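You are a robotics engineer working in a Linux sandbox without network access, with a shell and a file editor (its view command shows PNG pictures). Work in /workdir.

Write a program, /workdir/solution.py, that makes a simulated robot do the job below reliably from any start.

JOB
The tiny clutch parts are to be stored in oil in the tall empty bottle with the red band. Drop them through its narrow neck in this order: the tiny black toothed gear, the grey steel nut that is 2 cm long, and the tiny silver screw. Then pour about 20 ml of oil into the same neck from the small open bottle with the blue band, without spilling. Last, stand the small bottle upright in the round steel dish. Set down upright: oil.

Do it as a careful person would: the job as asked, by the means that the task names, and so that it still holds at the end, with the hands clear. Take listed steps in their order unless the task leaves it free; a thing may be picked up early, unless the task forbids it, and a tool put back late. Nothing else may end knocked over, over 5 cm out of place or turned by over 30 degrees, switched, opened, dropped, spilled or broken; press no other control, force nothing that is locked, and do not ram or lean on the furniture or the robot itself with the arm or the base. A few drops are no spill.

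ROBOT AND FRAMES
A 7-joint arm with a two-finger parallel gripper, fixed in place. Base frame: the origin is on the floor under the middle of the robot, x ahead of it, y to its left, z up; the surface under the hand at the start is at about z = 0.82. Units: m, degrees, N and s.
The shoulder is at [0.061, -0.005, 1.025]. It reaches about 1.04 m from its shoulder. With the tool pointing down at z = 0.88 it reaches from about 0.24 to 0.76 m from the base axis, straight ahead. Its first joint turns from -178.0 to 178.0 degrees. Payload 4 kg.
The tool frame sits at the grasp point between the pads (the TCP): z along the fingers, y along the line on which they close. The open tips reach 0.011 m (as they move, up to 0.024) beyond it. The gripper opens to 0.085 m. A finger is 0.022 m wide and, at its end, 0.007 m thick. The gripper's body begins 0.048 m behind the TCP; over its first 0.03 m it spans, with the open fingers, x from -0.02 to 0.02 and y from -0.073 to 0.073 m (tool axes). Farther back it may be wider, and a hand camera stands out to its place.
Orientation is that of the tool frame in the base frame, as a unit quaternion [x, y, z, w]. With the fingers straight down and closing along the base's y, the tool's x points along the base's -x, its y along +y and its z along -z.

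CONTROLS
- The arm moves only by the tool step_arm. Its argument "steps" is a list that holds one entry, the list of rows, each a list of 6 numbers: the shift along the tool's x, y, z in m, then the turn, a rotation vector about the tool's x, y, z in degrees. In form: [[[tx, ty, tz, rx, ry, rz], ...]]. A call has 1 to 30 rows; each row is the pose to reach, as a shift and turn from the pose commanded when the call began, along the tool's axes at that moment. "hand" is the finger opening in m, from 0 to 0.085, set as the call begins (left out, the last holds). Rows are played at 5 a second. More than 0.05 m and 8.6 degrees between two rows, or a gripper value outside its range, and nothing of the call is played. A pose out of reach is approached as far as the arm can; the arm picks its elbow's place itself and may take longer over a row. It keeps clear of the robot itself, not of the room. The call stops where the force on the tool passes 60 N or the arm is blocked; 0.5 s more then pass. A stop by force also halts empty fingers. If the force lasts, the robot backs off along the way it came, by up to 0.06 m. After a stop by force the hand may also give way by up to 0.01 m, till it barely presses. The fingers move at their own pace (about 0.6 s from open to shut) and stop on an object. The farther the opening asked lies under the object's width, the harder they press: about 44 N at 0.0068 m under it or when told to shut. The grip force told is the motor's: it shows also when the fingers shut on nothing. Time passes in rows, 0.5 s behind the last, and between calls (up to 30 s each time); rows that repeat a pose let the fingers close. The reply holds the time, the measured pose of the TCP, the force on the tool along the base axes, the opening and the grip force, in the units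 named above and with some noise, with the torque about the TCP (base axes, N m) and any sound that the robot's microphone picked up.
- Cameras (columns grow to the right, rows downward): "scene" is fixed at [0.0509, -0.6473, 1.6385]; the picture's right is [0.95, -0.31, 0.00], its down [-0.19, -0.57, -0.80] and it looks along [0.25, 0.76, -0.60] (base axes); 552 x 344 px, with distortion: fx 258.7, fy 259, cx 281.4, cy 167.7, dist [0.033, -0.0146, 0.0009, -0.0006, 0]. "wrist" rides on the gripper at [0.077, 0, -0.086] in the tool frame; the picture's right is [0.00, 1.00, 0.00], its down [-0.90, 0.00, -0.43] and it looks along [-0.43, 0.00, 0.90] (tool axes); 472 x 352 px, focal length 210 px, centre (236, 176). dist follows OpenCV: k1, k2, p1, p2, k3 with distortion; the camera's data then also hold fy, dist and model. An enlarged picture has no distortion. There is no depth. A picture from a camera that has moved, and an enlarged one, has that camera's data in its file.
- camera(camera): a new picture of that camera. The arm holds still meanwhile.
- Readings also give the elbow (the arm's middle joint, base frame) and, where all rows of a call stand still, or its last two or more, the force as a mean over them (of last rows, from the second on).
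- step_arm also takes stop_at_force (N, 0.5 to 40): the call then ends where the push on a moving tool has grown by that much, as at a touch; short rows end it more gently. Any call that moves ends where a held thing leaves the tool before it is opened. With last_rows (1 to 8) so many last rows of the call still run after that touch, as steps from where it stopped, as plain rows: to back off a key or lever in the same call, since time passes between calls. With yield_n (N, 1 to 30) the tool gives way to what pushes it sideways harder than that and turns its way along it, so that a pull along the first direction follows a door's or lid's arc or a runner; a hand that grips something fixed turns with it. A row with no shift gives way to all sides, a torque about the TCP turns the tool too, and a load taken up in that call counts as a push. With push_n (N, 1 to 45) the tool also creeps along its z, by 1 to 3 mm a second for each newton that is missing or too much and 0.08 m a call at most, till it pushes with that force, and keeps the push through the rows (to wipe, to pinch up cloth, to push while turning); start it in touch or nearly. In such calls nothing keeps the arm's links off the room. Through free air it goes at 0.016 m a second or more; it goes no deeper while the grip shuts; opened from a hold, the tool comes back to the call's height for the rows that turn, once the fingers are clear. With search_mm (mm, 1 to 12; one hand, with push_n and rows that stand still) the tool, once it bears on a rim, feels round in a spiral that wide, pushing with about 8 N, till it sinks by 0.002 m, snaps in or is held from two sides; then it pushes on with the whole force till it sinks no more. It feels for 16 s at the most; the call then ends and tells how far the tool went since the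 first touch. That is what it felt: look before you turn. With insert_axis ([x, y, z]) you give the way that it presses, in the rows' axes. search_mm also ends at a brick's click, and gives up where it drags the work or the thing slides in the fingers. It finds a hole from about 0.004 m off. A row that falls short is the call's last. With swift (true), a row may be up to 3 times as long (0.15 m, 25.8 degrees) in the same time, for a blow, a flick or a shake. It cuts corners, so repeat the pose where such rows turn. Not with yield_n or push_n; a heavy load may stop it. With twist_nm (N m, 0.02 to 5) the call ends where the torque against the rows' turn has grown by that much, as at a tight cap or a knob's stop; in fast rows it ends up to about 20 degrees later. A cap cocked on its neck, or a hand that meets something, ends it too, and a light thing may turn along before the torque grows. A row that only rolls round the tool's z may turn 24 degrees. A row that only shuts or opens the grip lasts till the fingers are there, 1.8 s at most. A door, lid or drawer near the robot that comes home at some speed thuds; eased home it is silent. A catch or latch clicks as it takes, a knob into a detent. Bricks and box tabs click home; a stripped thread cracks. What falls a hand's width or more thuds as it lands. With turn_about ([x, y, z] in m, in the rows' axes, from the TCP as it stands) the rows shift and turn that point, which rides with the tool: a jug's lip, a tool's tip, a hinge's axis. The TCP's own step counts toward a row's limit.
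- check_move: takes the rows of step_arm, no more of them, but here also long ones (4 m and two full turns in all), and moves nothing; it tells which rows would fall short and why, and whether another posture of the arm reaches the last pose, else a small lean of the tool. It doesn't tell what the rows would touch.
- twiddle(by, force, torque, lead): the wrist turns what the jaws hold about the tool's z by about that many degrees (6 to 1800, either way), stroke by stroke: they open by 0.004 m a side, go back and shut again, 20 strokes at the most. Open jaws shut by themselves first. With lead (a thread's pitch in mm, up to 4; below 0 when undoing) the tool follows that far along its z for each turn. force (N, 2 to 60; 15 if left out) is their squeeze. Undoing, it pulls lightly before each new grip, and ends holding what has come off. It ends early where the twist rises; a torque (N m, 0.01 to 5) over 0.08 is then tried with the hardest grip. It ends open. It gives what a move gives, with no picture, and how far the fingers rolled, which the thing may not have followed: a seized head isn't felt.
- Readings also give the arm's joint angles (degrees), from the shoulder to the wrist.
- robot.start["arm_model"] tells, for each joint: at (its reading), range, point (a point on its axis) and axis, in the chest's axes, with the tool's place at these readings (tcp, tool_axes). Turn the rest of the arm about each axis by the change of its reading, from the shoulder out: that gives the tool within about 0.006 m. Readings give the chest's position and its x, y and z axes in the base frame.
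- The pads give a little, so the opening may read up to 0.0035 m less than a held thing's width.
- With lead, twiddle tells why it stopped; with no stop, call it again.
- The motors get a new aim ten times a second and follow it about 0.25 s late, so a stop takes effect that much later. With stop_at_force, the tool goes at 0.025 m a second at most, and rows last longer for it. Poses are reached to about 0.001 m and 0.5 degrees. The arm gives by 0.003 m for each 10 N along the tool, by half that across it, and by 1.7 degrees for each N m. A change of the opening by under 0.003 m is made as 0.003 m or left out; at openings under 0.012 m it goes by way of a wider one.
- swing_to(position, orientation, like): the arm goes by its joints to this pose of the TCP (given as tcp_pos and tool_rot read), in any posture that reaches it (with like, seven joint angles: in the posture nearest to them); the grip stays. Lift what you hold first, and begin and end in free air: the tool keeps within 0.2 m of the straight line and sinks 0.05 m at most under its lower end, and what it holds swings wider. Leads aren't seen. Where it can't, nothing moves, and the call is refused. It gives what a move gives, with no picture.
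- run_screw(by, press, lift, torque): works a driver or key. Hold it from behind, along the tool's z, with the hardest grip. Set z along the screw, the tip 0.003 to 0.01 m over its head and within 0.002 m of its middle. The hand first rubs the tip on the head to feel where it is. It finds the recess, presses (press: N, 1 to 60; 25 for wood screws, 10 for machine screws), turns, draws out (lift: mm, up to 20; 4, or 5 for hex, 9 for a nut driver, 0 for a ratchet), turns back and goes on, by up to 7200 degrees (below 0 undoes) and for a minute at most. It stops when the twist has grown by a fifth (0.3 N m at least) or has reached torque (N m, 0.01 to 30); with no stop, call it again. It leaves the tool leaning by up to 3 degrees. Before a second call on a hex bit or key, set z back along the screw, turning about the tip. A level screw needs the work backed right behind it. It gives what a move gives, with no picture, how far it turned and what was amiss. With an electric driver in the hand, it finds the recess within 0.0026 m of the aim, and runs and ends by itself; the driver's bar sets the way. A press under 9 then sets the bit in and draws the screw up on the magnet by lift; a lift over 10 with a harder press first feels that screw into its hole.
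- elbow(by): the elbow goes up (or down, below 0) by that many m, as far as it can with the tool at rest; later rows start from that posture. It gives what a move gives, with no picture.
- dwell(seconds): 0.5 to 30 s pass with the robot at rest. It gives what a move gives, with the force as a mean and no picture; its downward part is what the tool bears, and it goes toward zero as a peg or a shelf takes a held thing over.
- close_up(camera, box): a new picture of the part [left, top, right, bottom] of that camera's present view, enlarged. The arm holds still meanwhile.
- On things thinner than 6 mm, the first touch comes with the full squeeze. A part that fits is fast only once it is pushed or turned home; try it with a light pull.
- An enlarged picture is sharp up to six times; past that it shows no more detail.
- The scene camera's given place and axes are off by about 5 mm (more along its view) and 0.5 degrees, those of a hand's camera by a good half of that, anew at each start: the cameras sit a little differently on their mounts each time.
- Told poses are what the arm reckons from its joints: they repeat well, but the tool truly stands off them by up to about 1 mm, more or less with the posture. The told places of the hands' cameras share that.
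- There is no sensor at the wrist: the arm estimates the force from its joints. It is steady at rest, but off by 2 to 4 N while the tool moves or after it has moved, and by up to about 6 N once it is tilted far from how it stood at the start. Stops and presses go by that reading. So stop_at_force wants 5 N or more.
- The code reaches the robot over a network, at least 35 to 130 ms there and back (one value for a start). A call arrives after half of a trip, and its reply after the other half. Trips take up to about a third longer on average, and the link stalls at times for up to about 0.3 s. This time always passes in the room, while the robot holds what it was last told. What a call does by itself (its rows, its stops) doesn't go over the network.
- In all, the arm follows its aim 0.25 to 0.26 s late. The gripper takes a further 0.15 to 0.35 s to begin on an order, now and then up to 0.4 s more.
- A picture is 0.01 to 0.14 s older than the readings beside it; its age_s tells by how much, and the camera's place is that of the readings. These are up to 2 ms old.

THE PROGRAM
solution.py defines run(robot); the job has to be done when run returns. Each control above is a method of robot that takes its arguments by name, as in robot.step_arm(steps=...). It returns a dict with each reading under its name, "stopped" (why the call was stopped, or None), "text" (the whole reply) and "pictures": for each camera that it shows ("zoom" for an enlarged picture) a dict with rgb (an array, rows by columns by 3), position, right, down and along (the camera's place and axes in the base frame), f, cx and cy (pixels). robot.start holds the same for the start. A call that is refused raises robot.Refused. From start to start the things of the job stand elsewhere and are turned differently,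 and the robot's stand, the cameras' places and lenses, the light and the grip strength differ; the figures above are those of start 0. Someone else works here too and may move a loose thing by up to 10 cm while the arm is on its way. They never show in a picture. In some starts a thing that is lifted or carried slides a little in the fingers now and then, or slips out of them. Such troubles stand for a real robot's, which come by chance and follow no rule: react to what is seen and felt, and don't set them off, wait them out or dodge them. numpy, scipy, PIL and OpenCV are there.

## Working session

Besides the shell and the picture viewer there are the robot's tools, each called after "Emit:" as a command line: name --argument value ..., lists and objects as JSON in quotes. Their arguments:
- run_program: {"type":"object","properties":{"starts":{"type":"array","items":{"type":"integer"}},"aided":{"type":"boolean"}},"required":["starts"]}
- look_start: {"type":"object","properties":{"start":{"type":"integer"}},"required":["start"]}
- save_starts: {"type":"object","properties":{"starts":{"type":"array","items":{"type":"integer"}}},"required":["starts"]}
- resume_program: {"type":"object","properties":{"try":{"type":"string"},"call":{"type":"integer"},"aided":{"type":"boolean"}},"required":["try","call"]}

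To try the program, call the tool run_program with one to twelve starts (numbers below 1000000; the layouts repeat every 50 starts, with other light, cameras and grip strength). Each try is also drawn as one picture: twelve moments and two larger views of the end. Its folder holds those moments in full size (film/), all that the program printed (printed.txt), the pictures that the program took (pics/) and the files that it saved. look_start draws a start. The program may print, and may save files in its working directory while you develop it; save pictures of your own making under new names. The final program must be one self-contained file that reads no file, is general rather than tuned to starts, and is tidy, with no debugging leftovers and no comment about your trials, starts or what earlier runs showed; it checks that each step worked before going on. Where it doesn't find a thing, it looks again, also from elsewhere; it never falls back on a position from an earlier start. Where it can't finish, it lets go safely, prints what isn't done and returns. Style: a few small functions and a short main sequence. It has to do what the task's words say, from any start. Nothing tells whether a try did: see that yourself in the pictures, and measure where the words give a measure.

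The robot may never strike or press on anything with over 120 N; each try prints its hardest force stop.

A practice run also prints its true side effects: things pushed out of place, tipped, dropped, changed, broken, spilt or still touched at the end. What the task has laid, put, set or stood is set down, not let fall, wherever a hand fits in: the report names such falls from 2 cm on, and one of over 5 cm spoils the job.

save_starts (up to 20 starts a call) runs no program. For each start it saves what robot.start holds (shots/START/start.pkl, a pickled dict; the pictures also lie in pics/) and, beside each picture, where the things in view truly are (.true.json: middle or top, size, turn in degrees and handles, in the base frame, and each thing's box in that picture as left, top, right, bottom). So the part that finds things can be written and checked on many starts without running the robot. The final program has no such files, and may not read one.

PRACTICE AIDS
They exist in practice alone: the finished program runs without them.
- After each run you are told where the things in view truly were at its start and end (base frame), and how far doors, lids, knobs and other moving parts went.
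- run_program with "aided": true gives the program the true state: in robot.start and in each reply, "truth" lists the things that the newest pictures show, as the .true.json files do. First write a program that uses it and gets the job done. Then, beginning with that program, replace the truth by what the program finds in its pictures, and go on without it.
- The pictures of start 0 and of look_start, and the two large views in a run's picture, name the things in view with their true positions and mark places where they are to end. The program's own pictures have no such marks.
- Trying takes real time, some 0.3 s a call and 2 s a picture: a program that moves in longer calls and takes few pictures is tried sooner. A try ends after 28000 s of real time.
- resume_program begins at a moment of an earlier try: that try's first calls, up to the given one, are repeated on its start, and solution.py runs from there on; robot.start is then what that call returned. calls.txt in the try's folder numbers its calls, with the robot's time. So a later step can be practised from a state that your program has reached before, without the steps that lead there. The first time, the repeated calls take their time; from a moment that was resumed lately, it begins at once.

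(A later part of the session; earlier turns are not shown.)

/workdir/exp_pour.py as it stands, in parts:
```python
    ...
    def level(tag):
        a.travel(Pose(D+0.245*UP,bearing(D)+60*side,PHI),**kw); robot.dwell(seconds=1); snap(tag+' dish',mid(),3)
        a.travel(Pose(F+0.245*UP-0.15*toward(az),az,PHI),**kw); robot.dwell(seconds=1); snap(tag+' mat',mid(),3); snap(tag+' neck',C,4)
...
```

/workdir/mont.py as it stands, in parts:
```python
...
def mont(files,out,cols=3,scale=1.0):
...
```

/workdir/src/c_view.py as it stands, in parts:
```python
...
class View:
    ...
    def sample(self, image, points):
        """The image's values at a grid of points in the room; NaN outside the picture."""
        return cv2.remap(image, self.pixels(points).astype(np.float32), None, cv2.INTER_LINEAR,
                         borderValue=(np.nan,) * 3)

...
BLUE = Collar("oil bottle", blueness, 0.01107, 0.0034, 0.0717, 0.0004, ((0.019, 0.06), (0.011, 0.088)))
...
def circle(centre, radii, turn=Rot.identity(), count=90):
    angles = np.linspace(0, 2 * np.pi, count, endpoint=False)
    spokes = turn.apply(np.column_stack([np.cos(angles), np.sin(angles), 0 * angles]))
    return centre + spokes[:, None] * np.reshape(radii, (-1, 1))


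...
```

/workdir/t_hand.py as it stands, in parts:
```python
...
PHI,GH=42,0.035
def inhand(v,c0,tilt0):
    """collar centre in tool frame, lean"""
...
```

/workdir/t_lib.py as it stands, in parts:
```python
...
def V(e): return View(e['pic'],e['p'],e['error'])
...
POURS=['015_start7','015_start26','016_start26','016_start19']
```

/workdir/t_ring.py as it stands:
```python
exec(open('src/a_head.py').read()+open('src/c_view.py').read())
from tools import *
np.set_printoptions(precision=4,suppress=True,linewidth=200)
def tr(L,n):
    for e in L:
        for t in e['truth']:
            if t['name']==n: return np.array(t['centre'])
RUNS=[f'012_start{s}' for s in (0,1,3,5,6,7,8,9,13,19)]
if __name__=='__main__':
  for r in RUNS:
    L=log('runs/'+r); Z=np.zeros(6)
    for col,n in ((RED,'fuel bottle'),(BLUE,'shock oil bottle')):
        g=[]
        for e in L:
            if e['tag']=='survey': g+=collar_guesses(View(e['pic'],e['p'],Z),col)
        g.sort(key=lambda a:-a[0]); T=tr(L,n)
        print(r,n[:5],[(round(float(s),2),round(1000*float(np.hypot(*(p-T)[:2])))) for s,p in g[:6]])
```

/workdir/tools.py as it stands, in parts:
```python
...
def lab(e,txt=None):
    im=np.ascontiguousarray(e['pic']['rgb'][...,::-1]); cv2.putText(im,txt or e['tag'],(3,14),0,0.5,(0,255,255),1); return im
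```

```bash
cd /workdir && cat exp_pour.py t_lib.py t_hand.py; cat tools.py mont.py vol.py
```

```text
PHI,GH=42,0.035
SPILL=False
def xy(n): return np.array(TR[n]['centre'][:2]+[TABLE])
def side_pose(point,bottles,prefer=None):
    best=None
    for d in range(-120,121,10):
        p=Pose(point,bearing(point)+d,PHI)
        if reachable(p,p.backed(0.06),p.at_height(CARRY_HEIGHT),p.backed(0.06).at_height(CARRY_HEIGHT)):
            s=min(min(room(q,0.056,bottles) for q in (p,p.backed(0.03),p.backed(0.06))),0.035)-0.0001*abs(d)-(0.005 if prefer and d*prefer<0 else 0)
            if best is None or s>best[0]: best=(s,p,d)
    say('side',best[0],best[2]); return best[1],best[2]
def pour_pose(N,az,th,back=0.003,extra=0):
    t=np.radians(PHI); axis=np.array([np.cos(t),0,-np.sin(t)]); out=np.array([np.sin(t),0,np.cos(t)])
    return bringing((0.088-GH)*axis+0.0075*out,N-back*toward(az)+[0,0,extra+0.006+0.018*max(0,np.cos(np.radians(th)))],az,PHI+th)
def dev_main(robot):
    a=Arm(robot); F,S,D=xy('fuel bottle'),xy('shock oil bottle'),xy('steel parts dish')
    def snap(tag,P,k):
        robot.tag=tag; v=a.look(P,k); t=TR['shock oil bottle']; say(tag,a.reply['clock'],a.width,'inhand',1000*a.pose.turn.inv().apply(np.array(t['centre'])-a.pose.point).round(4),'tilt',t['tilt'],a.pose.pitch-PHI); return v
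    a.swing(bringing(CAMERA_PLACE,F,bearing(F),90).at_height(1.15)); C=F+RED.top*UP; sights=[]
    for d,off,z in ((0,0,1.15),(80,0,1.06),(80,0.07,1.06),(0,0.07,1.15),(-80,0.07,1.06),(-80,0,1.06)):
        a.go(Pose(F-off*toward(bearing(F)+d),bearing(F)+d,90).at_height(z)); robot.tag='calib'; v=a.look(C,4)
        sights.append((v,fit_collar(v,RED,max(collar_guesses(v,RED),key=lambda g:g[0])[1])[1]))
    a.error,res=mount_error(sights,C); say('cal',a.error*1000,res)
    a.travel(bringing(CAMERA_PLACE,S,bearing(S),90).at_height(1.05)); snap('top',S+0.06*UP,6); S=xy('shock oil bottle')
    G,d=side_pose(S+GH*UP,{RED:F}); pre=G.backed(0.06)
    a.grip(0.056); a.swing(pre.at_height(CARRY_HEIGHT)); a.go(pre); say(np.array(a.reply['joint angles']),joints(pre).round()); snap('pre',S+0.05*UP,3)
    a.go(G,step=0.015); a.grip(0.0345); say("force",a.reply["finger_force"]); a.carrying=True; mid=lambda: a.pose.point+a.pose.turn.apply([0.015,0,-0.013])
    snap('gripped',mid(),3); a.go(G.shifted(0.03*UP),step=0.01); snap('lift',mid(),3)
    side=np.sign(d); kw=dict(step=0.025,turn=5)
    def level(tag):
        a.travel(Pose(D+0.245*UP,bearing(D)+60*side,PHI),**kw); robot.dwell(seconds=1); snap(tag+' dish',mid(),3)
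        a.travel(Pose(F+0.245*UP-0.15*toward(az),az,PHI),**kw); robot.dwell(seconds=1); snap(tag+' mat',mid(),3); snap(tag+' neck',C,4)
    az=bearing(F)+85*side
    level('level0'); N=xy('fuel bottle')+0.168*UP
    if F[1]<-0.1: N=N+0.08*toward(az-90*side)
    a.go(pour_pose(N,az,0,0.03,0.06),pour_pose(N,az,40,0.003,0.02),**kw); snap('t40',mid(),3); snap('t40 neck',C,3); say(np.array(a.reply['joint angles']))
    th=60; seen=None
    while th<100:
        a.go(*[pour_pose(N,az,t) for t in ((50,60) if th==60 else (th,))],step=0.01,turn=2)
        v=snap(f'p{th}',a.pose.point+a.pose.turn.apply([0.036,0,-0.024]),3)
        t=np.radians(PHI); axis=a.pose.turn.apply([np.cos(t),0,-np.sin(t)]); out=a.pose.turn.apply([np.sin(t),0,np.cos(t)])
        P=a.pose.point+(0.083-GH)*axis+0.007*out
        c=v.sample(v.rgb,P+np.linspace(-0.002,0.002,9)[None,:,None]*np.cross(axis,out)).mean((0,1)); y=(c[0]-c[2])/(c[0]+30); say('    amber',float(y))
        if seen is None and y>0.25: seen=th
        if seen is not None and th>=seen+7: break
        th+=1 if th>=68 else 2
    for k in range(3): robot.dwell(seconds=1.5); snap(f'hold{k}',a.pose.point+a.pose.turn.apply([0.036,0,-0.024]),3)
    say(np.array(a.reply['joint angles']))
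    a.go(pour_pose(N,az,70),pour_pose(N,az,55),pour_pose(N,az,40,0.003,0.02),pour_pose(N,az,0,0.03,0.06),step=0.02,turn=4)
    level('level1'); D=xy('steel parts dish')
    P,d=side_pose(D+(0.004+GH)*UP,{RED:F},side)
    a.travel(P.shifted(0.012*UP),**kw); say(np.array(a.reply['joint angles'])); a.move(P.shifted(-0.01*UP),step=0.002,stop_at_force=6); snap('set',mid(),3)
    a.grip(0.056); a.carrying=False; a.go(a.pose.backed(0.06),step=0.015); snap('after',D+0.05*UP,3)
    a.travel(bringing(CAMERA_PLACE,D,bearing(D),90).at_height(1.05)); snap('top1',D+0.06*UP,6)
import glob
exec(''.join(open(f).read() for f in sorted(glob.glob('src/*.py'))))
from tools import *
from tools import log as getlog
np.set_printoptions(precision=4,suppress=True,linewidth=200)
def V(e): return View(e['pic'],e['p'],e['error'])
def T(e,n='shock oil bottle'):
    t=[t for t in e['truth'] if t['name']==n]; return t[0] if t else None
POURS=['015_start7','015_start26','016_start26','016_start19']
from t_lib import *
PHI,GH=42,0.035
def inhand(v,c0,tilt0):
    """collar centre in tool frame, lean"""
    def frame(t): return v.tool*Rot.from_euler('y',-(90-PHI)+0,degrees=True).inv()*Rot.from_euler('y',0)
    def axis(t): a=np.radians(PHI-t); return v.tool.apply([np.cos(a),0,-np.sin(a)])
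    def turn(t): return v.tool*Rot.from_euler('y',90+PHI-t,degrees=True)
    c=v.tcp+v.tool.apply(c0); col=blueness(v.rgb); t=tilt0
    for span in (0.008,0.003,0.0015):
        edge=outer_edge(v,col,c,BLUE.radius+(0.002 if span>0.005 else 0),span,0.1,turn(t))
        if len(edge)<20: return None
        f=least_squares(lambda x:np.r_[collar_misfit(v,edge,x[:3],BLUE,axis(x[3]*1000)),(x[3]*1000-tilt0)*0.002],np.r_[c,t/1000],x_scale=0.001,loss='cauchy',f_scale=0.3 if span>0.005 else 0.05)
        c,t=f.x[:3],f.x[3]*1000
    return v.tool.inv().apply(c-v.tcp),t,np.sum(np.abs(f.fun)<0.1),np.median(np.abs(f.fun))
if __name__=='__main__':
  for r in POURS:
    L=getlog('runs/'+r); a=np.radians(PHI); c=(BLUE.top-GH)*np.array([np.cos(a),0,-np.sin(a)]); t=0; print(r)
    for e in L:
        if e['tag'] in('gripped','lift','t40','set','p60','p70','p76','p80','p84','hold2') or e['tag'][:5]=='level' and 'neck' not in e['tag']:
            v=V(e); o=inhand(v,c,t)
            if o is None: print(e['tag'],None); continue
            c,t=o[:2]; a=np.radians(PHI-t); ax=v.tool.apply([np.cos(a),0,-np.sin(a)]); mid=v.tcp+v.tool.apply(c)-(BLUE.top-0.044)*ax
            print('  ',e['tag'],(c*1000).round(1),round(t,1),o[2],round(o[3],3),'tilt',round(np.degrees(np.arccos(ax[2])),1),T(e)['tilt'],((mid-T(e)['centre'])*1000).round(1))
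import json,cv2,numpy as np,glob,pickle
from mont import mont
def load(f):
    p=json.load(open(f.replace('.png','.json')))
    for k in ('position','right','down','along'): p[k]=np.array(p[k])
    p['rgb']=cv2.imread(f)[...,::-1].copy()
    return p
def log(run): return pickle.load(open(glob.glob(f'runs/{run}*/log.pkl')[0] if '/' not in run else run+'/log.pkl','rb'))
def lab(e,txt=None):
    im=np.ascontiguousarray(e['pic']['rgb'][...,::-1]); cv2.putText(im,txt or e['tag'],(3,14),0,0.5,(0,255,255),1); return im
import sys,cv2,numpy as np
def mont(files,out,cols=3,scale=1.0):
    ims=[cv2.imread(f) if isinstance(f,str) else f for f in files]
    h=max(i.shape[0] for i in ims); w=max(i.shape[1] for i in ims)
    res=[]
    for f,i in zip(files,ims):
        c=np.zeros((h,w,3),np.uint8); c[:i.shape[0],:i.shape[1]]=i
        if isinstance(f,str): cv2.putText(c,f.split('/')[1][-11:]+' '+f.split('/')[-1] if '/' in f else f,(3,12),0,0.42,(0,255,255),1)
        res.append(c)
    while len(res)%cols: res.append(np.zeros((h,w,3),np.uint8))
    m=np.vstack([np.hstack(res[i:i+cols]) for i in range(0,len(res),cols)])
    if scale!=1: m=cv2.resize(m,None,fx=scale,fy=scale,interpolation=cv2.INTER_AREA if scale<1 else cv2.INTER_CUBIC)
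    cv2.imwrite(out,m)
if __name__=='__main__':
    mont(sys.argv[3:],'m.png',int(sys.argv[1]),float(sys.argv[2]))
import numpy as np
PZ=np.array([1.2,50,54,58,62,66,70,72,88]); PR=np.array([17.8,17.8,17.2,15.3,12.7,10,7.4,6.8,6.8])
def kept(th,lipz=88,lipr=6.8,head=0):
    z=np.linspace(PZ[0],88,870); r=np.interp(z,PZ,PR); t=np.radians(th)
    lvl=lipz*np.cos(t)-lipr*np.sin(t)+head
    x=np.clip((z*np.cos(t)-lvl)/max(np.sin(t),1e-9)/r,-1,1)
    return np.trapezoid(r*r*(np.arccos(x)-x*np.sqrt(1-x*x)),z)/1000
if __name__=='__main__':
    for th in range(40,100,4): print(th,round(kept(th),1))
```

```bash
cd /workdir && cat > t_show.py <<'E'
from t_lib import *
import sys
run=sys.argv[1]; tags=sys.argv[2].split(','); cols=int(sys.argv[3]) if len(sys.argv)>3 else 3
L=getlog('runs/'+run)
ims=[lab(e,f"{e['n']} {e['tag']}") for e in L if any(e['tag']==t or (t.endswith('*') and e['tag'].startswith(t[:-1])) or str(e['n'])==t for t in tags)]
mont(ims,'m.png',cols,float(sys.argv[4]) if len(sys.argv)>4 else 1.0)
E
python t_show.py 016_start19 "top,pre,lift,level0 dish,level0 mat,level1 dish,level1 mat,set,after,top1,p80,hold2" 4
```

```text
(no output)
```

View /workdir/m.png

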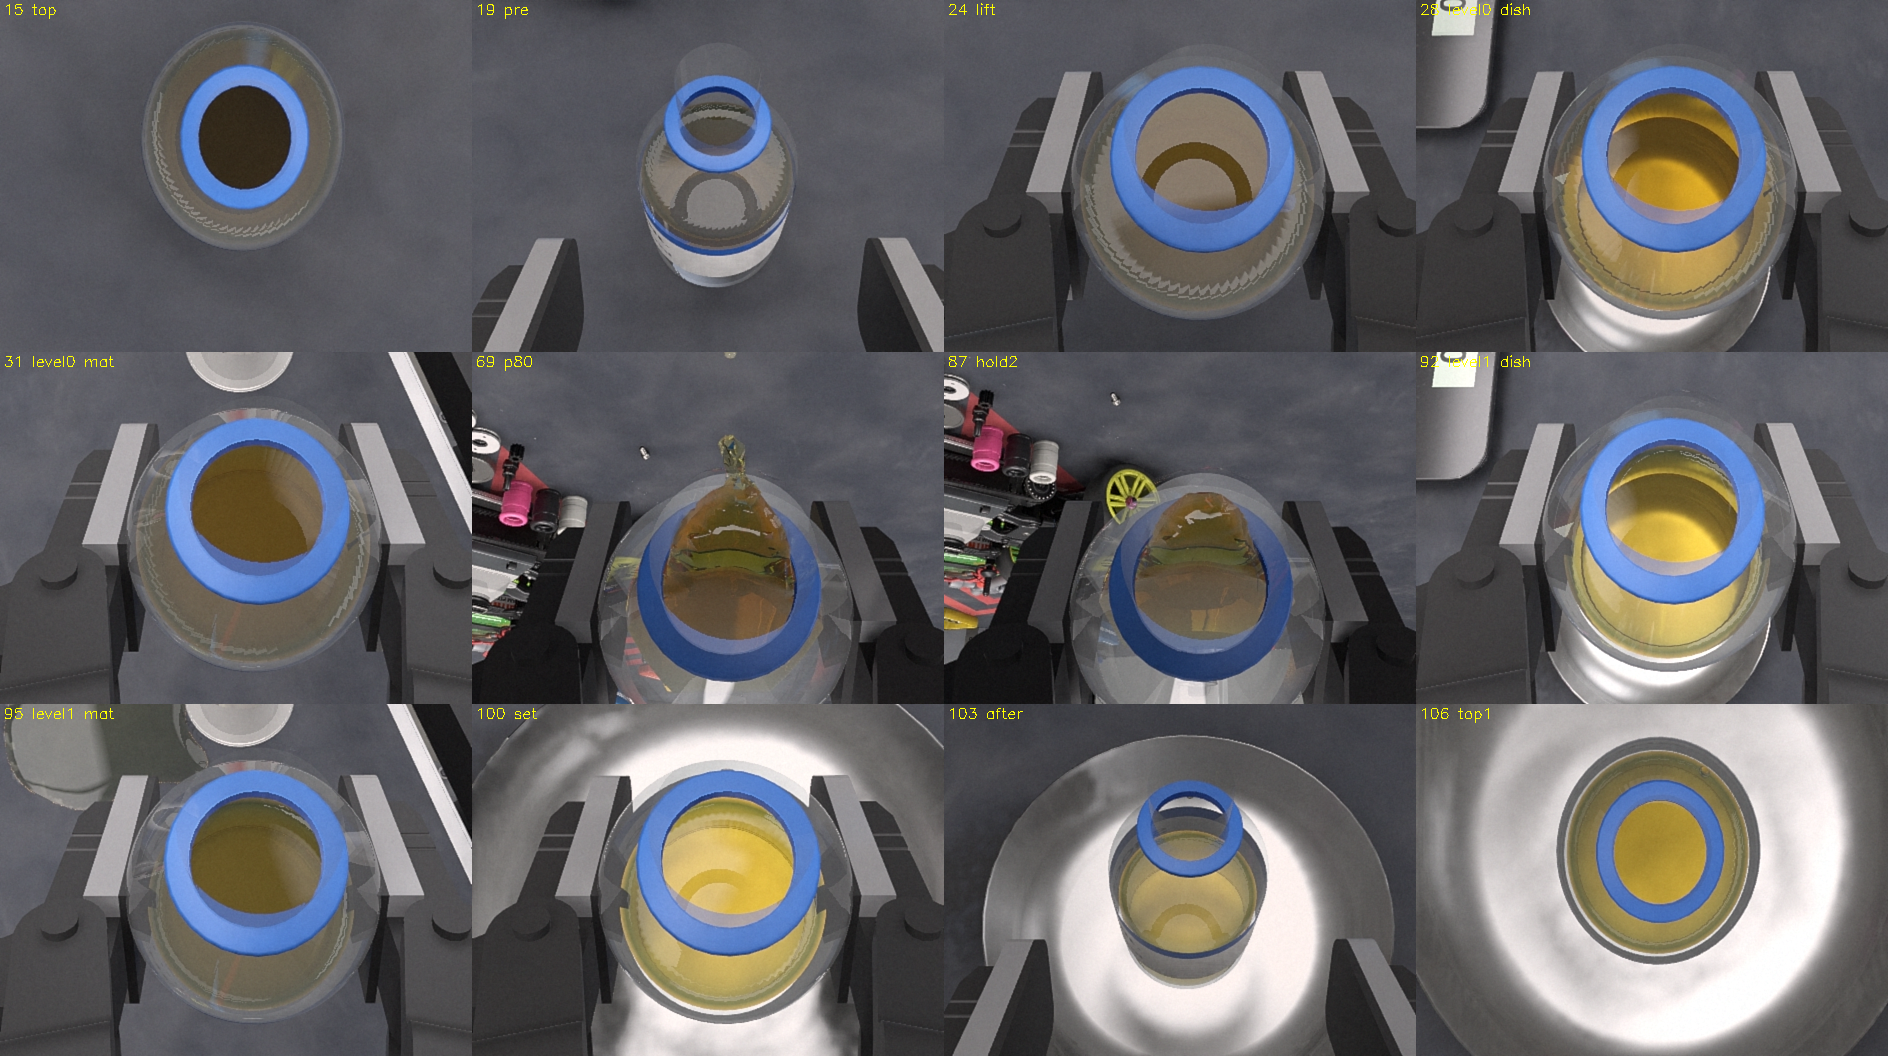

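```bash
cd /workdir && cat > t_level.py <<'E'
from t_lib import *
from t_hand import inhand,PHI,GH
import matplotlib; matplotlib.use('Agg')
import matplotlib.pyplot as plt
def amber(rgb): return (rgb[...,0]-rgb[...,2])/(rgb[...,0]+rgb[...,2]+40)
def level_scores(v,top,axis,R=0.0178,d=0.0004):
    hs=np.arange(0.012,0.056,0.00025); im=amber(cv2.GaussianBlur(v.rgb,(0,0),0.8)); out=[]
    for h in hs:
        c=top-(BLUE.top-h)*axis
        s=v.sample(im,circle(c,[R-d,R+d],count=180)); df=s[:,0]-s[:,1]
        out.append(df)
    return hs,np.array(out)
if __name__=='__main__':
  fig,ax=plt.subplots(4,6,figsize=(20,13))
  for i,r in enumerate(POURS):
    L=getlog('runs/'+r); a=np.radians(PHI); c=(BLUE.top-GH)*np.array([np.cos(a),0,-np.sin(a)]); t=0; j=0
    for e in L:
        if e['tag'] in('lift','set') or e['tag'][:5]=='level' and 'neck' not in e['tag']:
            v=V(e); o=inhand(v,c,max(t,0))
            if o is None or j>5: continue
            c,t=o[:2]; a=np.radians(PHI-t); axs=v.tool.apply([np.cos(a),0,-np.sin(a)])
            hs,D=level_scores(v,v.tcp+v.tool.apply(c),axs)
            sc=np.nanmean(np.clip(D,-0.05,0.05),1)
            ax[i,j].imshow(D,vmin=-0.1,vmax=0.1,aspect='auto',origin='lower',extent=(0,360,12,56),cmap='RdBu_r'); ax[i,j].plot(sc*5000,hs*1000,'k'); ax[i,j].set_title(f"{r} {e['tag']} t{t:.0f} h{hs[sc.argmax()]*1000:.1f}"); j+=1
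  plt.tight_layout(); plt.savefig('m.png',dpi=85)
E
python t_level.py
```

```text
Traceback (most recent call last):
  File "/workdir/t_level.py", line 3, in <module>
    import matplotlib; matplotlib.use('Agg')
    ^^^^^^^^^^^^^^^^^
ModuleNotFoundError: No module named 'matplotlib'
```

View /workdir/m.png

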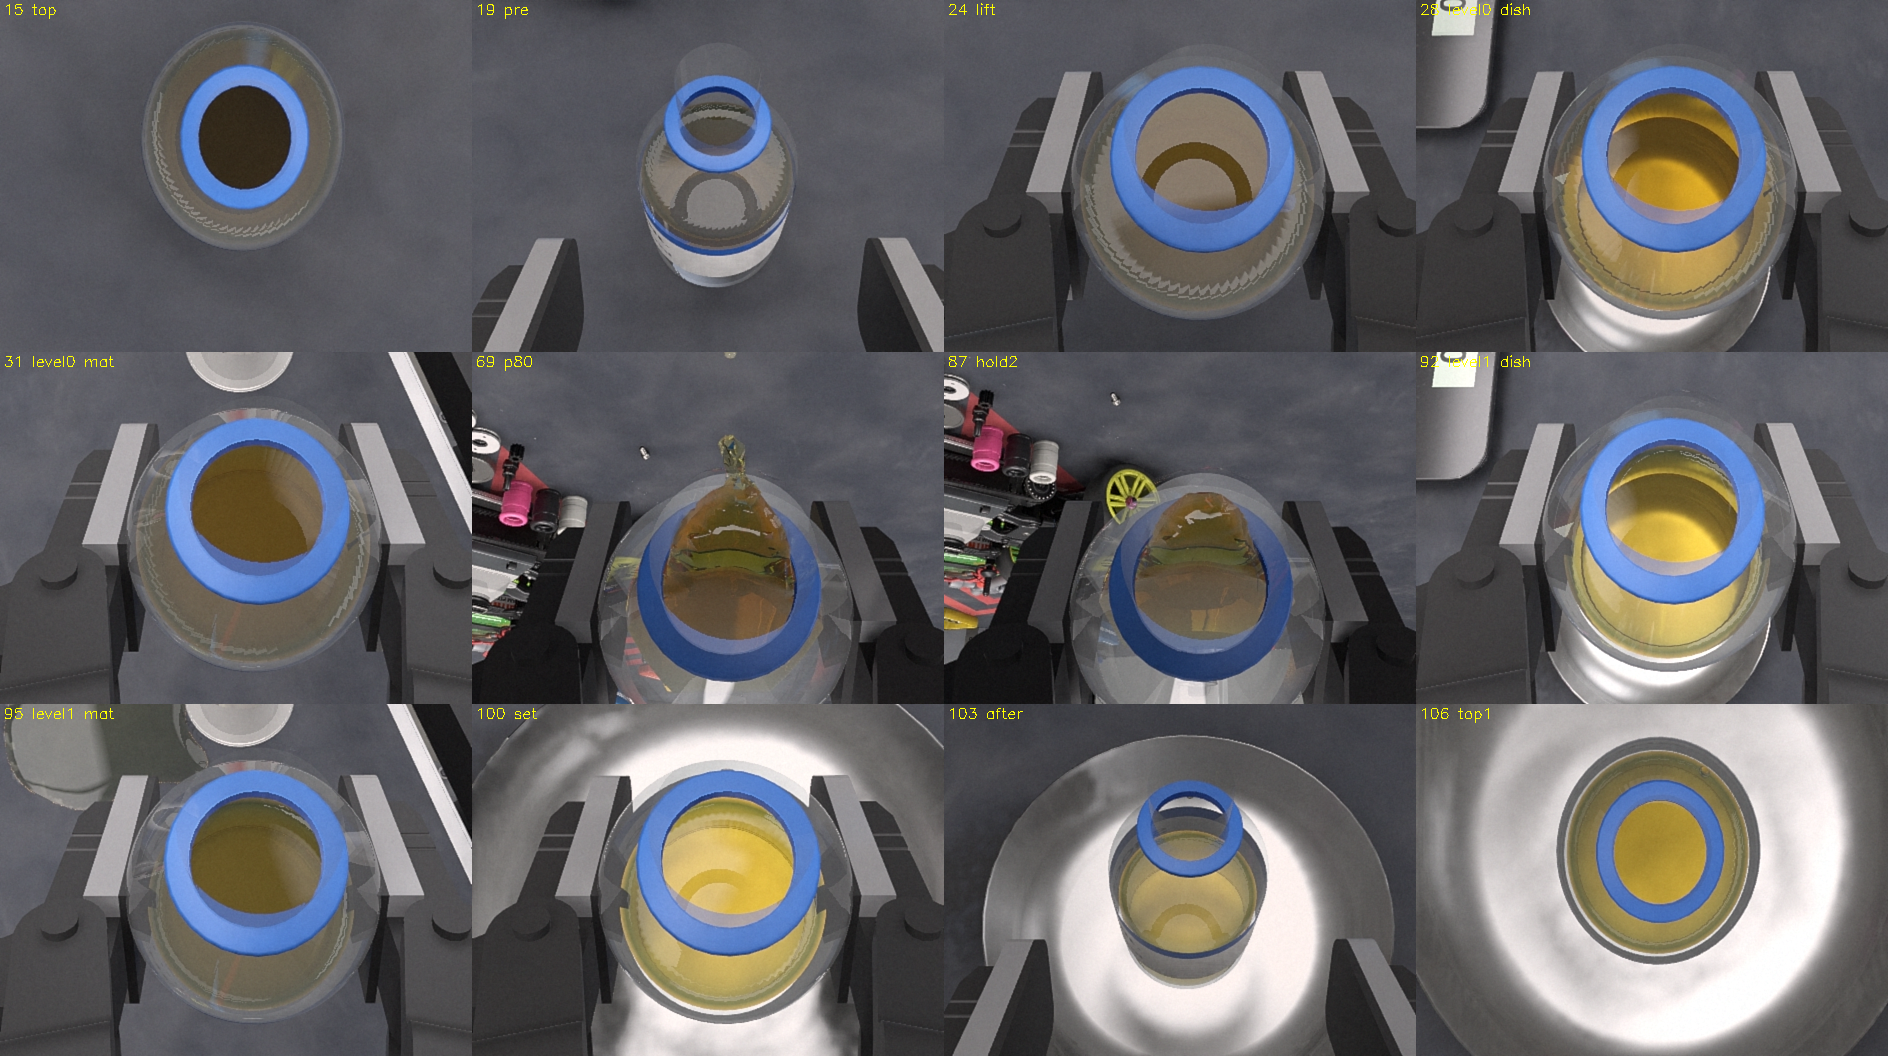

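```bash
cd /workdir && cat > t_level.py <<'E'
from t_lib import *
from t_hand import inhand,PHI,GH
def amber(rgb): return (rgb[...,0]-rgb[...,2])/(rgb[...,0]+rgb[...,2]+40)
def level_scores(v,top,axis,R=0.0178,d=0.0003):
    hs=np.arange(0.012,0.056,0.00025); im=amber(cv2.GaussianBlur(v.rgb,(0,0),0.8)); out=[]
    for h in hs:
        c=top-(BLUE.top-h)*axis
        s=v.sample(im,circle(c,[R-d,R+d],count=180)); df=s[:,0]-s[:,1]
        out.append(df)
    return hs,np.array(out)
if __name__=='__main__':
  ims=[]
  for i,r in enumerate(POURS):
    L=getlog('runs/'+r); a=np.radians(PHI); c=(BLUE.top-GH)*np.array([np.cos(a),0,-np.sin(a)]); t=0; j=0
    for e in L:
        if e['tag'] in('lift','set') or e['tag'][:5]=='level' and 'neck' not in e['tag']:
            v=V(e); o=inhand(v,c,max(t,0))
            if o is None or j>5: continue
            c,t=o[:2]; a=np.radians(PHI-t); axs=v.tool.apply([np.cos(a),0,-np.sin(a)])
            hs,D=level_scores(v,v.tcp+v.tool.apply(c),axs)
            sc=np.nanmean(np.clip(D,-0.05,0.05),1)
            im=cv2.resize(np.clip(128+np.nan_to_num(D)*1200,0,255).astype(np.uint8)[::-1],(300,264)); im=cv2.cvtColor(im,cv2.COLOR_GRAY2BGR)
            cv2.polylines(im,[np.column_stack([50+sc*8000,264-(hs-0.012)/0.044*264]).astype(np.int32)],False,(0,0,255))
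            cv2.putText(im,f"{r[4:]} {e['tag']} t{t:.0f} h{hs[sc.argmax()]*1000:.1f}",(2,258),0,0.45,(0,255,255),1); ims.append(im); j+=1
    ims+=[ims[0]*0]*(6-j)
  mont(ims,'m.png',6)
E
python t_level.py
```

```text
(no output)
```

View /workdir/m.png

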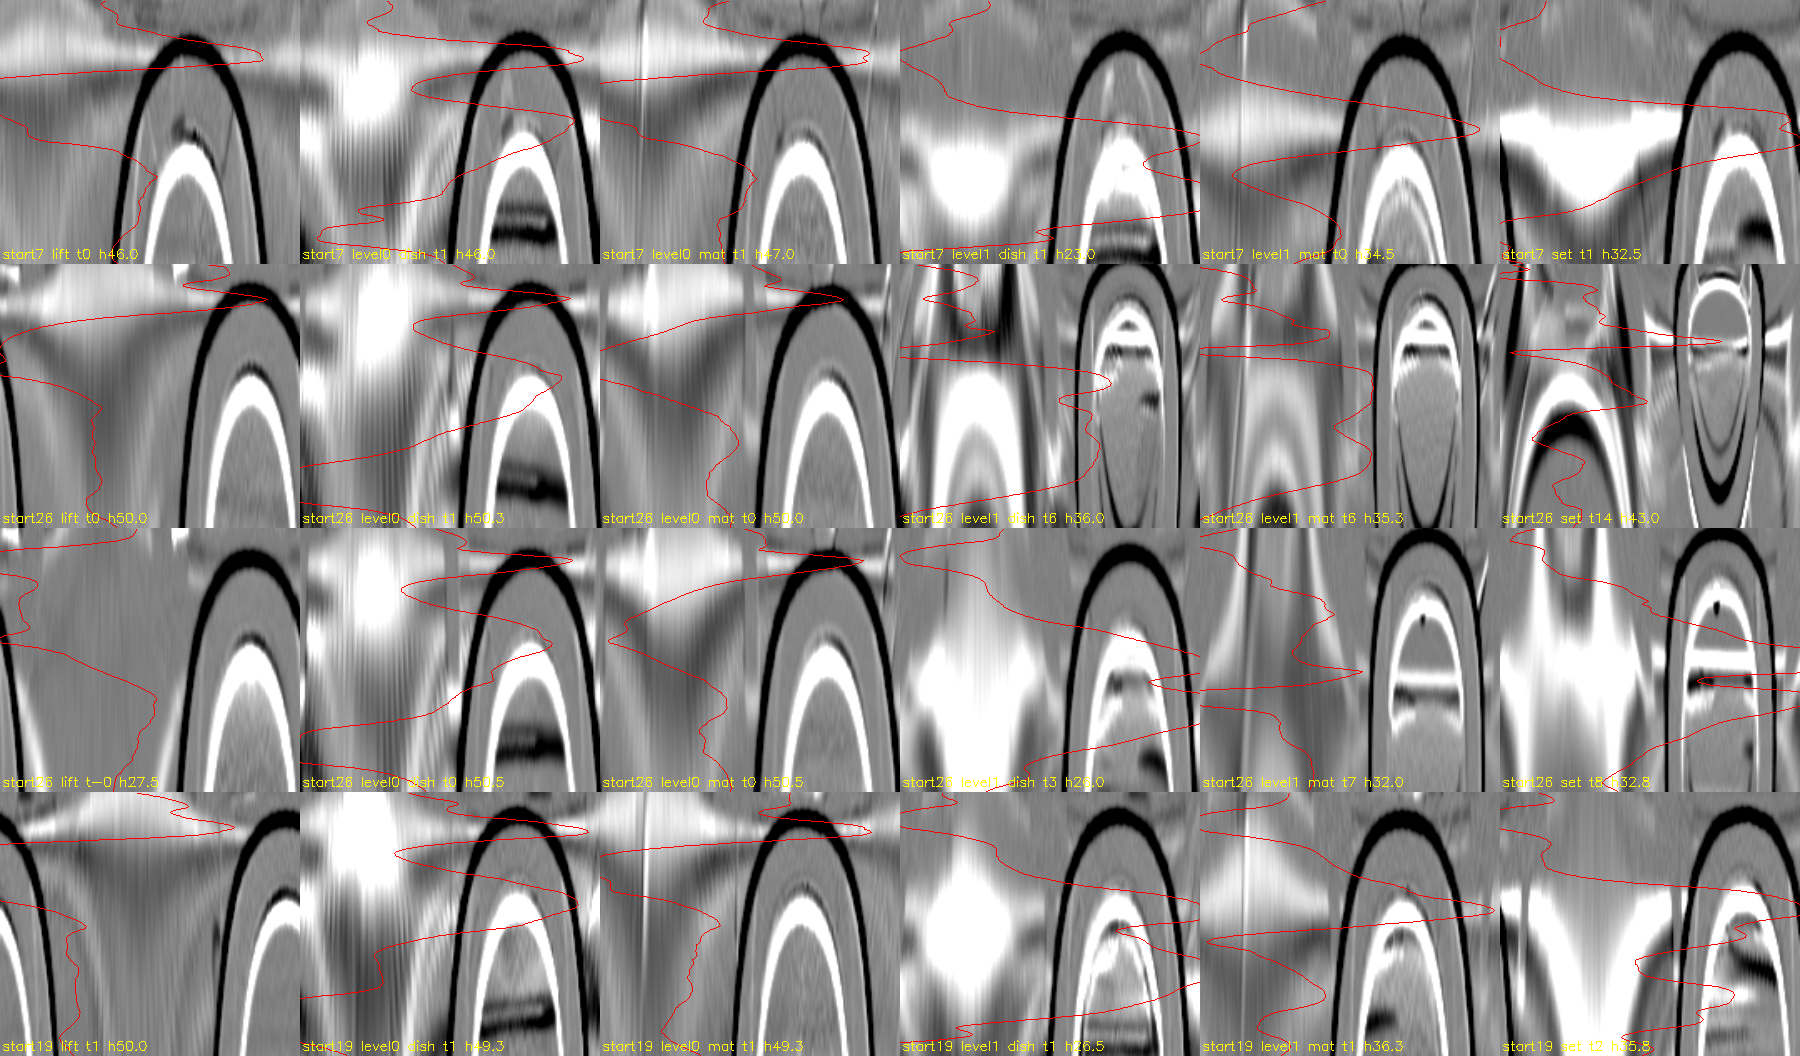

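```bash
cd /workdir && python t_show.py 016_start26 "pre,gripped,lift,level0 mat,t40,p76,p80,p84,level1 dish,level1 mat,set,after" 4; cat runs/016_start26/log.txt | grep -v amber | cut -c1-110 | head -60
```

```text
cal [-2.2389  0.472   0.0353  7.724  -1.274   1.5298] 0.1119
top 25 0.085 inhand [ 74.8  -0.7 187. ] tilt 0 47.86
side 0.026 -90
[  77.    31.2   -0.8  123.3   30.6   69.6 -163.6] [  78.   31.    0.  123.   30.   69. -163.]
pre 37.4 0.0566 inhand [ 6.  -0.  53.5] tilt 0 -0.2582
force 18
gripped 41.2 0.0374 inhand [ 6.2  0.3 -6.4] tilt 0 0.08321
lift 42.7 0.0371 inhand [ 6.  -0.7 -6.2] tilt 0 0.1076
level0 dish 51.2 0.0363 inhand [ 5.9  0.5 -6.8] tilt 0 0.1204
level0 mat 57.1 0.0363 inhand [ 6.5  0.  -6.5] tilt 1 -0.2399
level0 neck 57.1 0.0363 inhand [ 6.5  0.  -6.5] tilt 1 -0.2399
t40 62.4 0.0363 inhand [ 2.  -0.  -5.9] tilt 42 40.06
t40 neck 62.4 0.0363 inhand [ 2.  -0.  -5.9] tilt 42 40.06
[ 26.6  12.4  24.1 104.4   3.3  64.8 -95.8]
p60 65.5 0.0363 inhand [ 2.2 -0.7 -6.8] tilt 62 60.26
p62 66.5 0.0363 inhand [ 1.5 -0.7 -6.3] tilt 64 61.97
p64 67.7 0.0363 inhand [ 2.4  0.1 -6.6] tilt 66 64.01
p66 68.7 0.0363 inhand [ 2.   0.1 -6.8] tilt 68 65.99
p68 69.9 0.0363 inhand [ 1.7  0.3 -6.6] tilt 70 67.79
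p69 70.9 0.0363 inhand [ 2.3  0.1 -5.9] tilt 71 68.87
p70 72 0.0363 inhand [ 1.8  0.3 -6. ] tilt 72 70.02
p71 73 0.0363 inhand [ 1.2  0.2 -6.3] tilt 73 71.08
p72 74 0.0363 inhand [ 1.7 -0.6 -6.5] tilt 74 72.08
p73 75 0.0363 inhand [ 2.2 -0.  -6.8] tilt 75 73.16
p74 76 0.0363 inhand [ 1.6  0.2 -6.1] tilt 76 73.91
p75 77 0.0363 inhand [ 2.   0.2 -6.9] tilt 77 74.99
p76 78 0.0363 inhand [ 1.3 -0.  -6.5] tilt 78 76.07
p77 79 0.0363 inhand [ 2.3 -0.5 -6.2] tilt 79 76.92
p78 80 0.0363 inhand [ 2.  -0.5 -6.5] tilt 80 78.02
p79 81.1 0.0363 inhand [ 2.2  0.2 -5.9] tilt 81 78.77
p80 82.1 0.0363 inhand [ 1.6 -0.2 -6.5] tilt 83 80.28
p81 83.1 0.0363 inhand [ 2.6 -0.7 -6.1] tilt 83 80.87
p82 84.1 0.0363 inhand [ 2.1 -0.5 -6.2] tilt 84 82.13
p83 85.1 0.0363 inhand [ 2.  -0.1 -6.2] tilt 85 82.72
p84 86.3 0.0363 inhand [ 2.1 -0.2 -6.6] tilt 87 84.33
p85 87.3 0.0363 inhand [ 1.5  0.4 -6.5] tilt 87 84.69
p86 88.3 0.0363 inhand [ 2.3 -0.2 -6.1] tilt 88 86.13
hold0 88.3 0.0363 inhand [ 2.3 -0.2 -6.1] tilt 88 86.13
hold1 88.3 0.0363 inhand [ 2.3 -0.2 -6.1] tilt 88 86.13
hold2 88.3 0.0363 inhand [ 2.3 -0.2 -6.1] tilt 88 86.13
[ -8.3  20.6  23.3 105.  -40.6  81.7 -43.8]
level1 dish 104.8 0.0363 inhand [ 2.1  0.  -6.7] tilt 2 -0.2415
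level1 mat 110.7 0.0363 inhand [ 2.5 -0.1 -6.5] tilt 7 0.0121
level1 neck 110.7 0.0363 inhand [ 2.5 -0.1 -6.5] tilt 7 0.0121
side 0.028 -70
[  19.    47.    33.   100.3   34.5   46.4 -119. ]
  STOP 100 dev_main<<module><_run_code<_run_module_as_main stopped in row 7: the force on the tool changed by 
set 121.3 0.0363 inhand [ 2.4 -0.5 -6.3] tilt 7 0.2038
  MOVED 104 shock oil bottle [0.505, -0.238, 0.869] [0.506, -0.232, 0.868]
after 125.1 0.0566 inhand [-2.4 -0.6 49.8] tilt 0 -0.02047
top1 131.2 0.0566 inhand [ 72.9 -10.6 181.9] tilt 0 47.86
end 107 131.2
```

View /workdir/m.png

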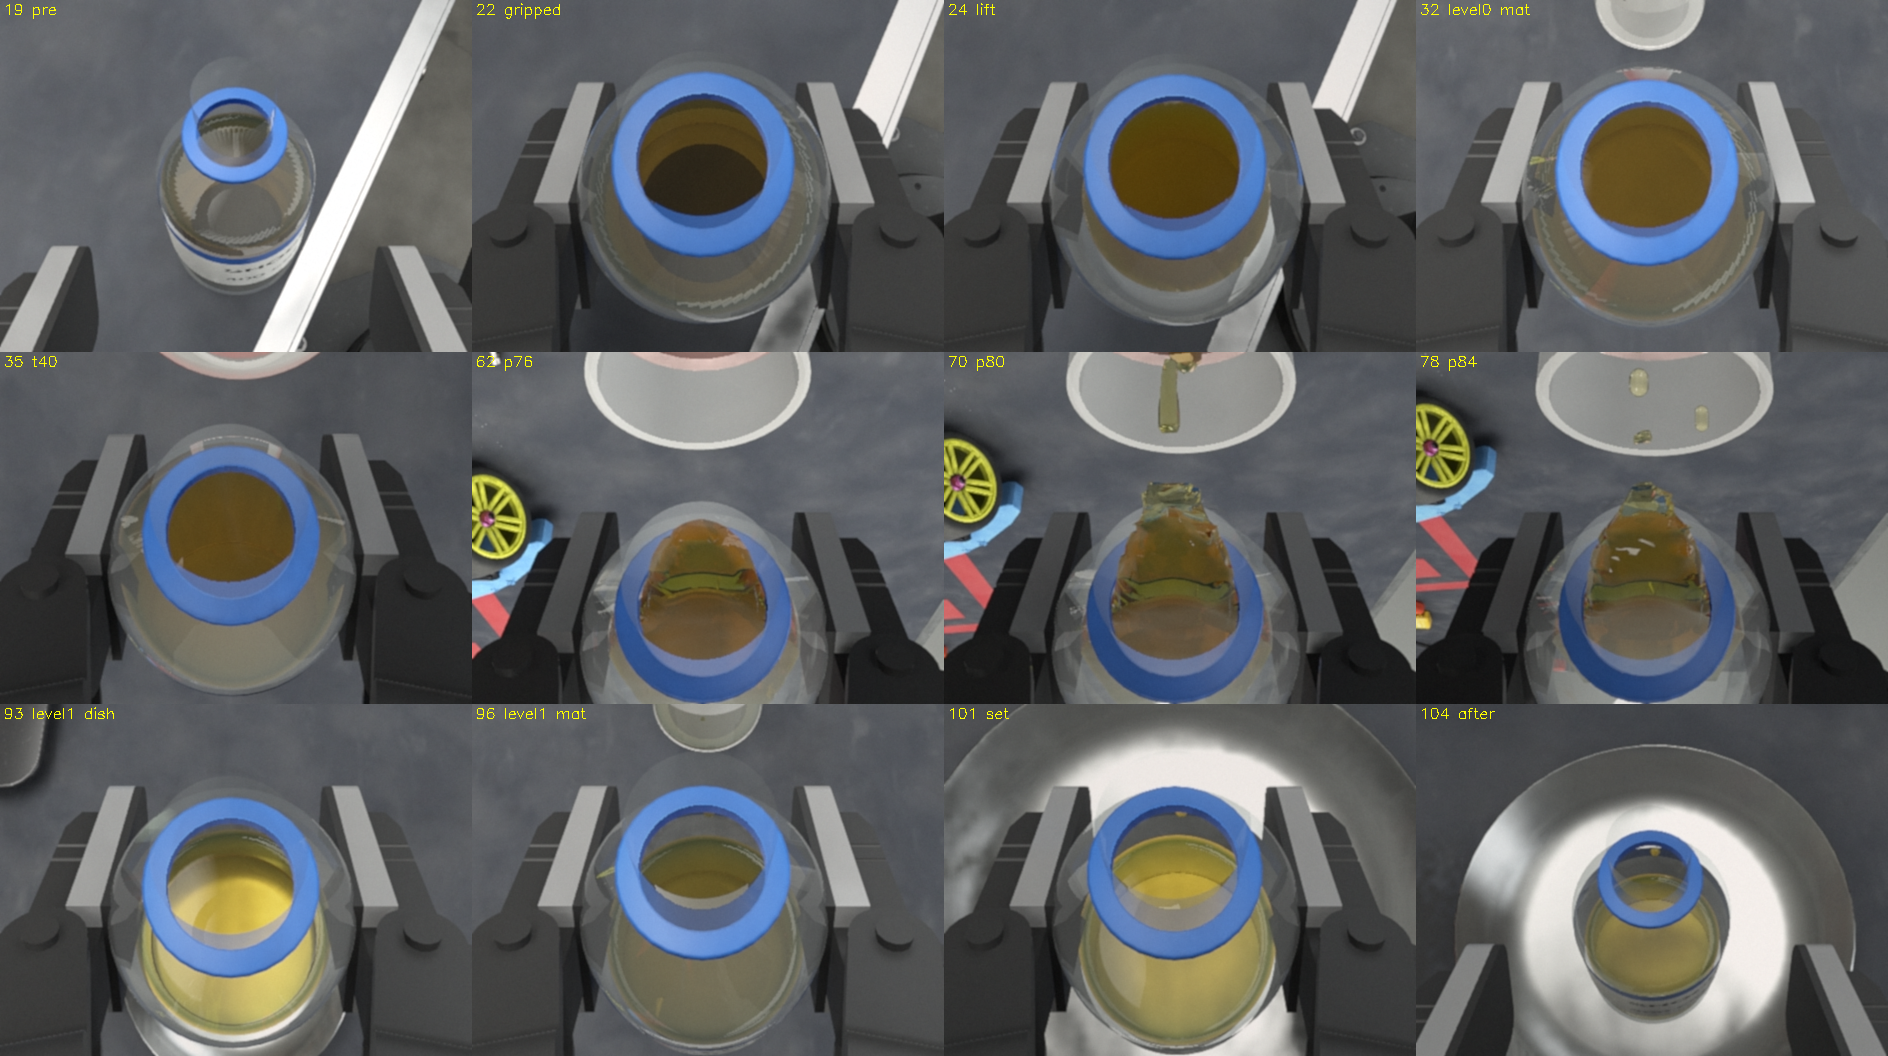

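```bash
cd /workdir
python - <<'E'
from t_lib import *
L=getlog('runs/012_start0')
for e in L: print(e['n'],e['tag'],e['p'],round(e['pic']['f']/209.5,1))
for t in L[12]['truth']: print(t['name'],t['centre'],t.get('size'))
L=getlog('runs/014_start19')
for e in L: print(e['n'],e['tag'],e['p'],round(e['pic']['f']/209.5,1))
E
cat t_seg.py; ls runs; ls shots | tr '\n' ' '
```

```text
from t_ring import *
exec(open('src/d_parts.py').read())
import sys
ERR=pickle.load(open('err.pkl','rb'))
def show(v,step,size=None,at=None):
    grid,grey,mask,seen=things_mask(v,step)
    im=np.nan_to_num(v.sample(v.rgb,grid)).astype(np.uint8)[...,::-1].copy()
    cs,_=cv2.findContours(mask,cv2.RETR_LIST,cv2.CHAIN_APPROX_NONE); cv2.drawContours(im,cs,-1,(0,255,0),1)
    if at is not None:
        i,j=(at[:2]-grid[0,0,:2])/step; im=cv2.getRectSubPix(im,size,(float(j),float(i)))
    return im[::-1,::-1].copy()
if __name__=='__main__':
    ims=[]
    for r in RUNS:
        L=log('runs/'+r); G=tr(L,'pinion gear')
        for e in L:
            if e['tag']=='near pinion gear': ims.append(show(View(e['pic'],e['p'],ERR[r]),0.0004,(300,330),G+[-0.02,0,0]))
    for r in RUNS:
        L=log('runs/'+r); G=tr(L,'pinion gear')
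        for e in L:
            if e['tag']=='top pinion gear': ims.append(show(View(e['pic'],e['p'],ERR[r]),0.0002,(300,330),G+[0.005,0.005,0]))
    mont(ims,'m.png',5,1)
003_start0
004_start1
004_start2
004_start3
004_start4
005_start0
006_start0
007_start0
008_start9
009_start21
010_start21
011_start0
011_start4
012_start0
012_start1
012_start13
012_start19
012_start3
012_start5
012_start6
012_start7
012_start8
012_start9
013_start0
013_start3
013_start7
014_start10
014_start19
014_start24
015_start26
015_start7
016_start19
016_start26
0 1 10 11 12 13 14 15 16 17 18 19 2 20 21 22 23 24 25 26 27 28 29 3 4 5 6 7 8 9 Traceback (most recent call last):
  File "<stdin>", line 3, in <module>
KeyError: 'n'
```

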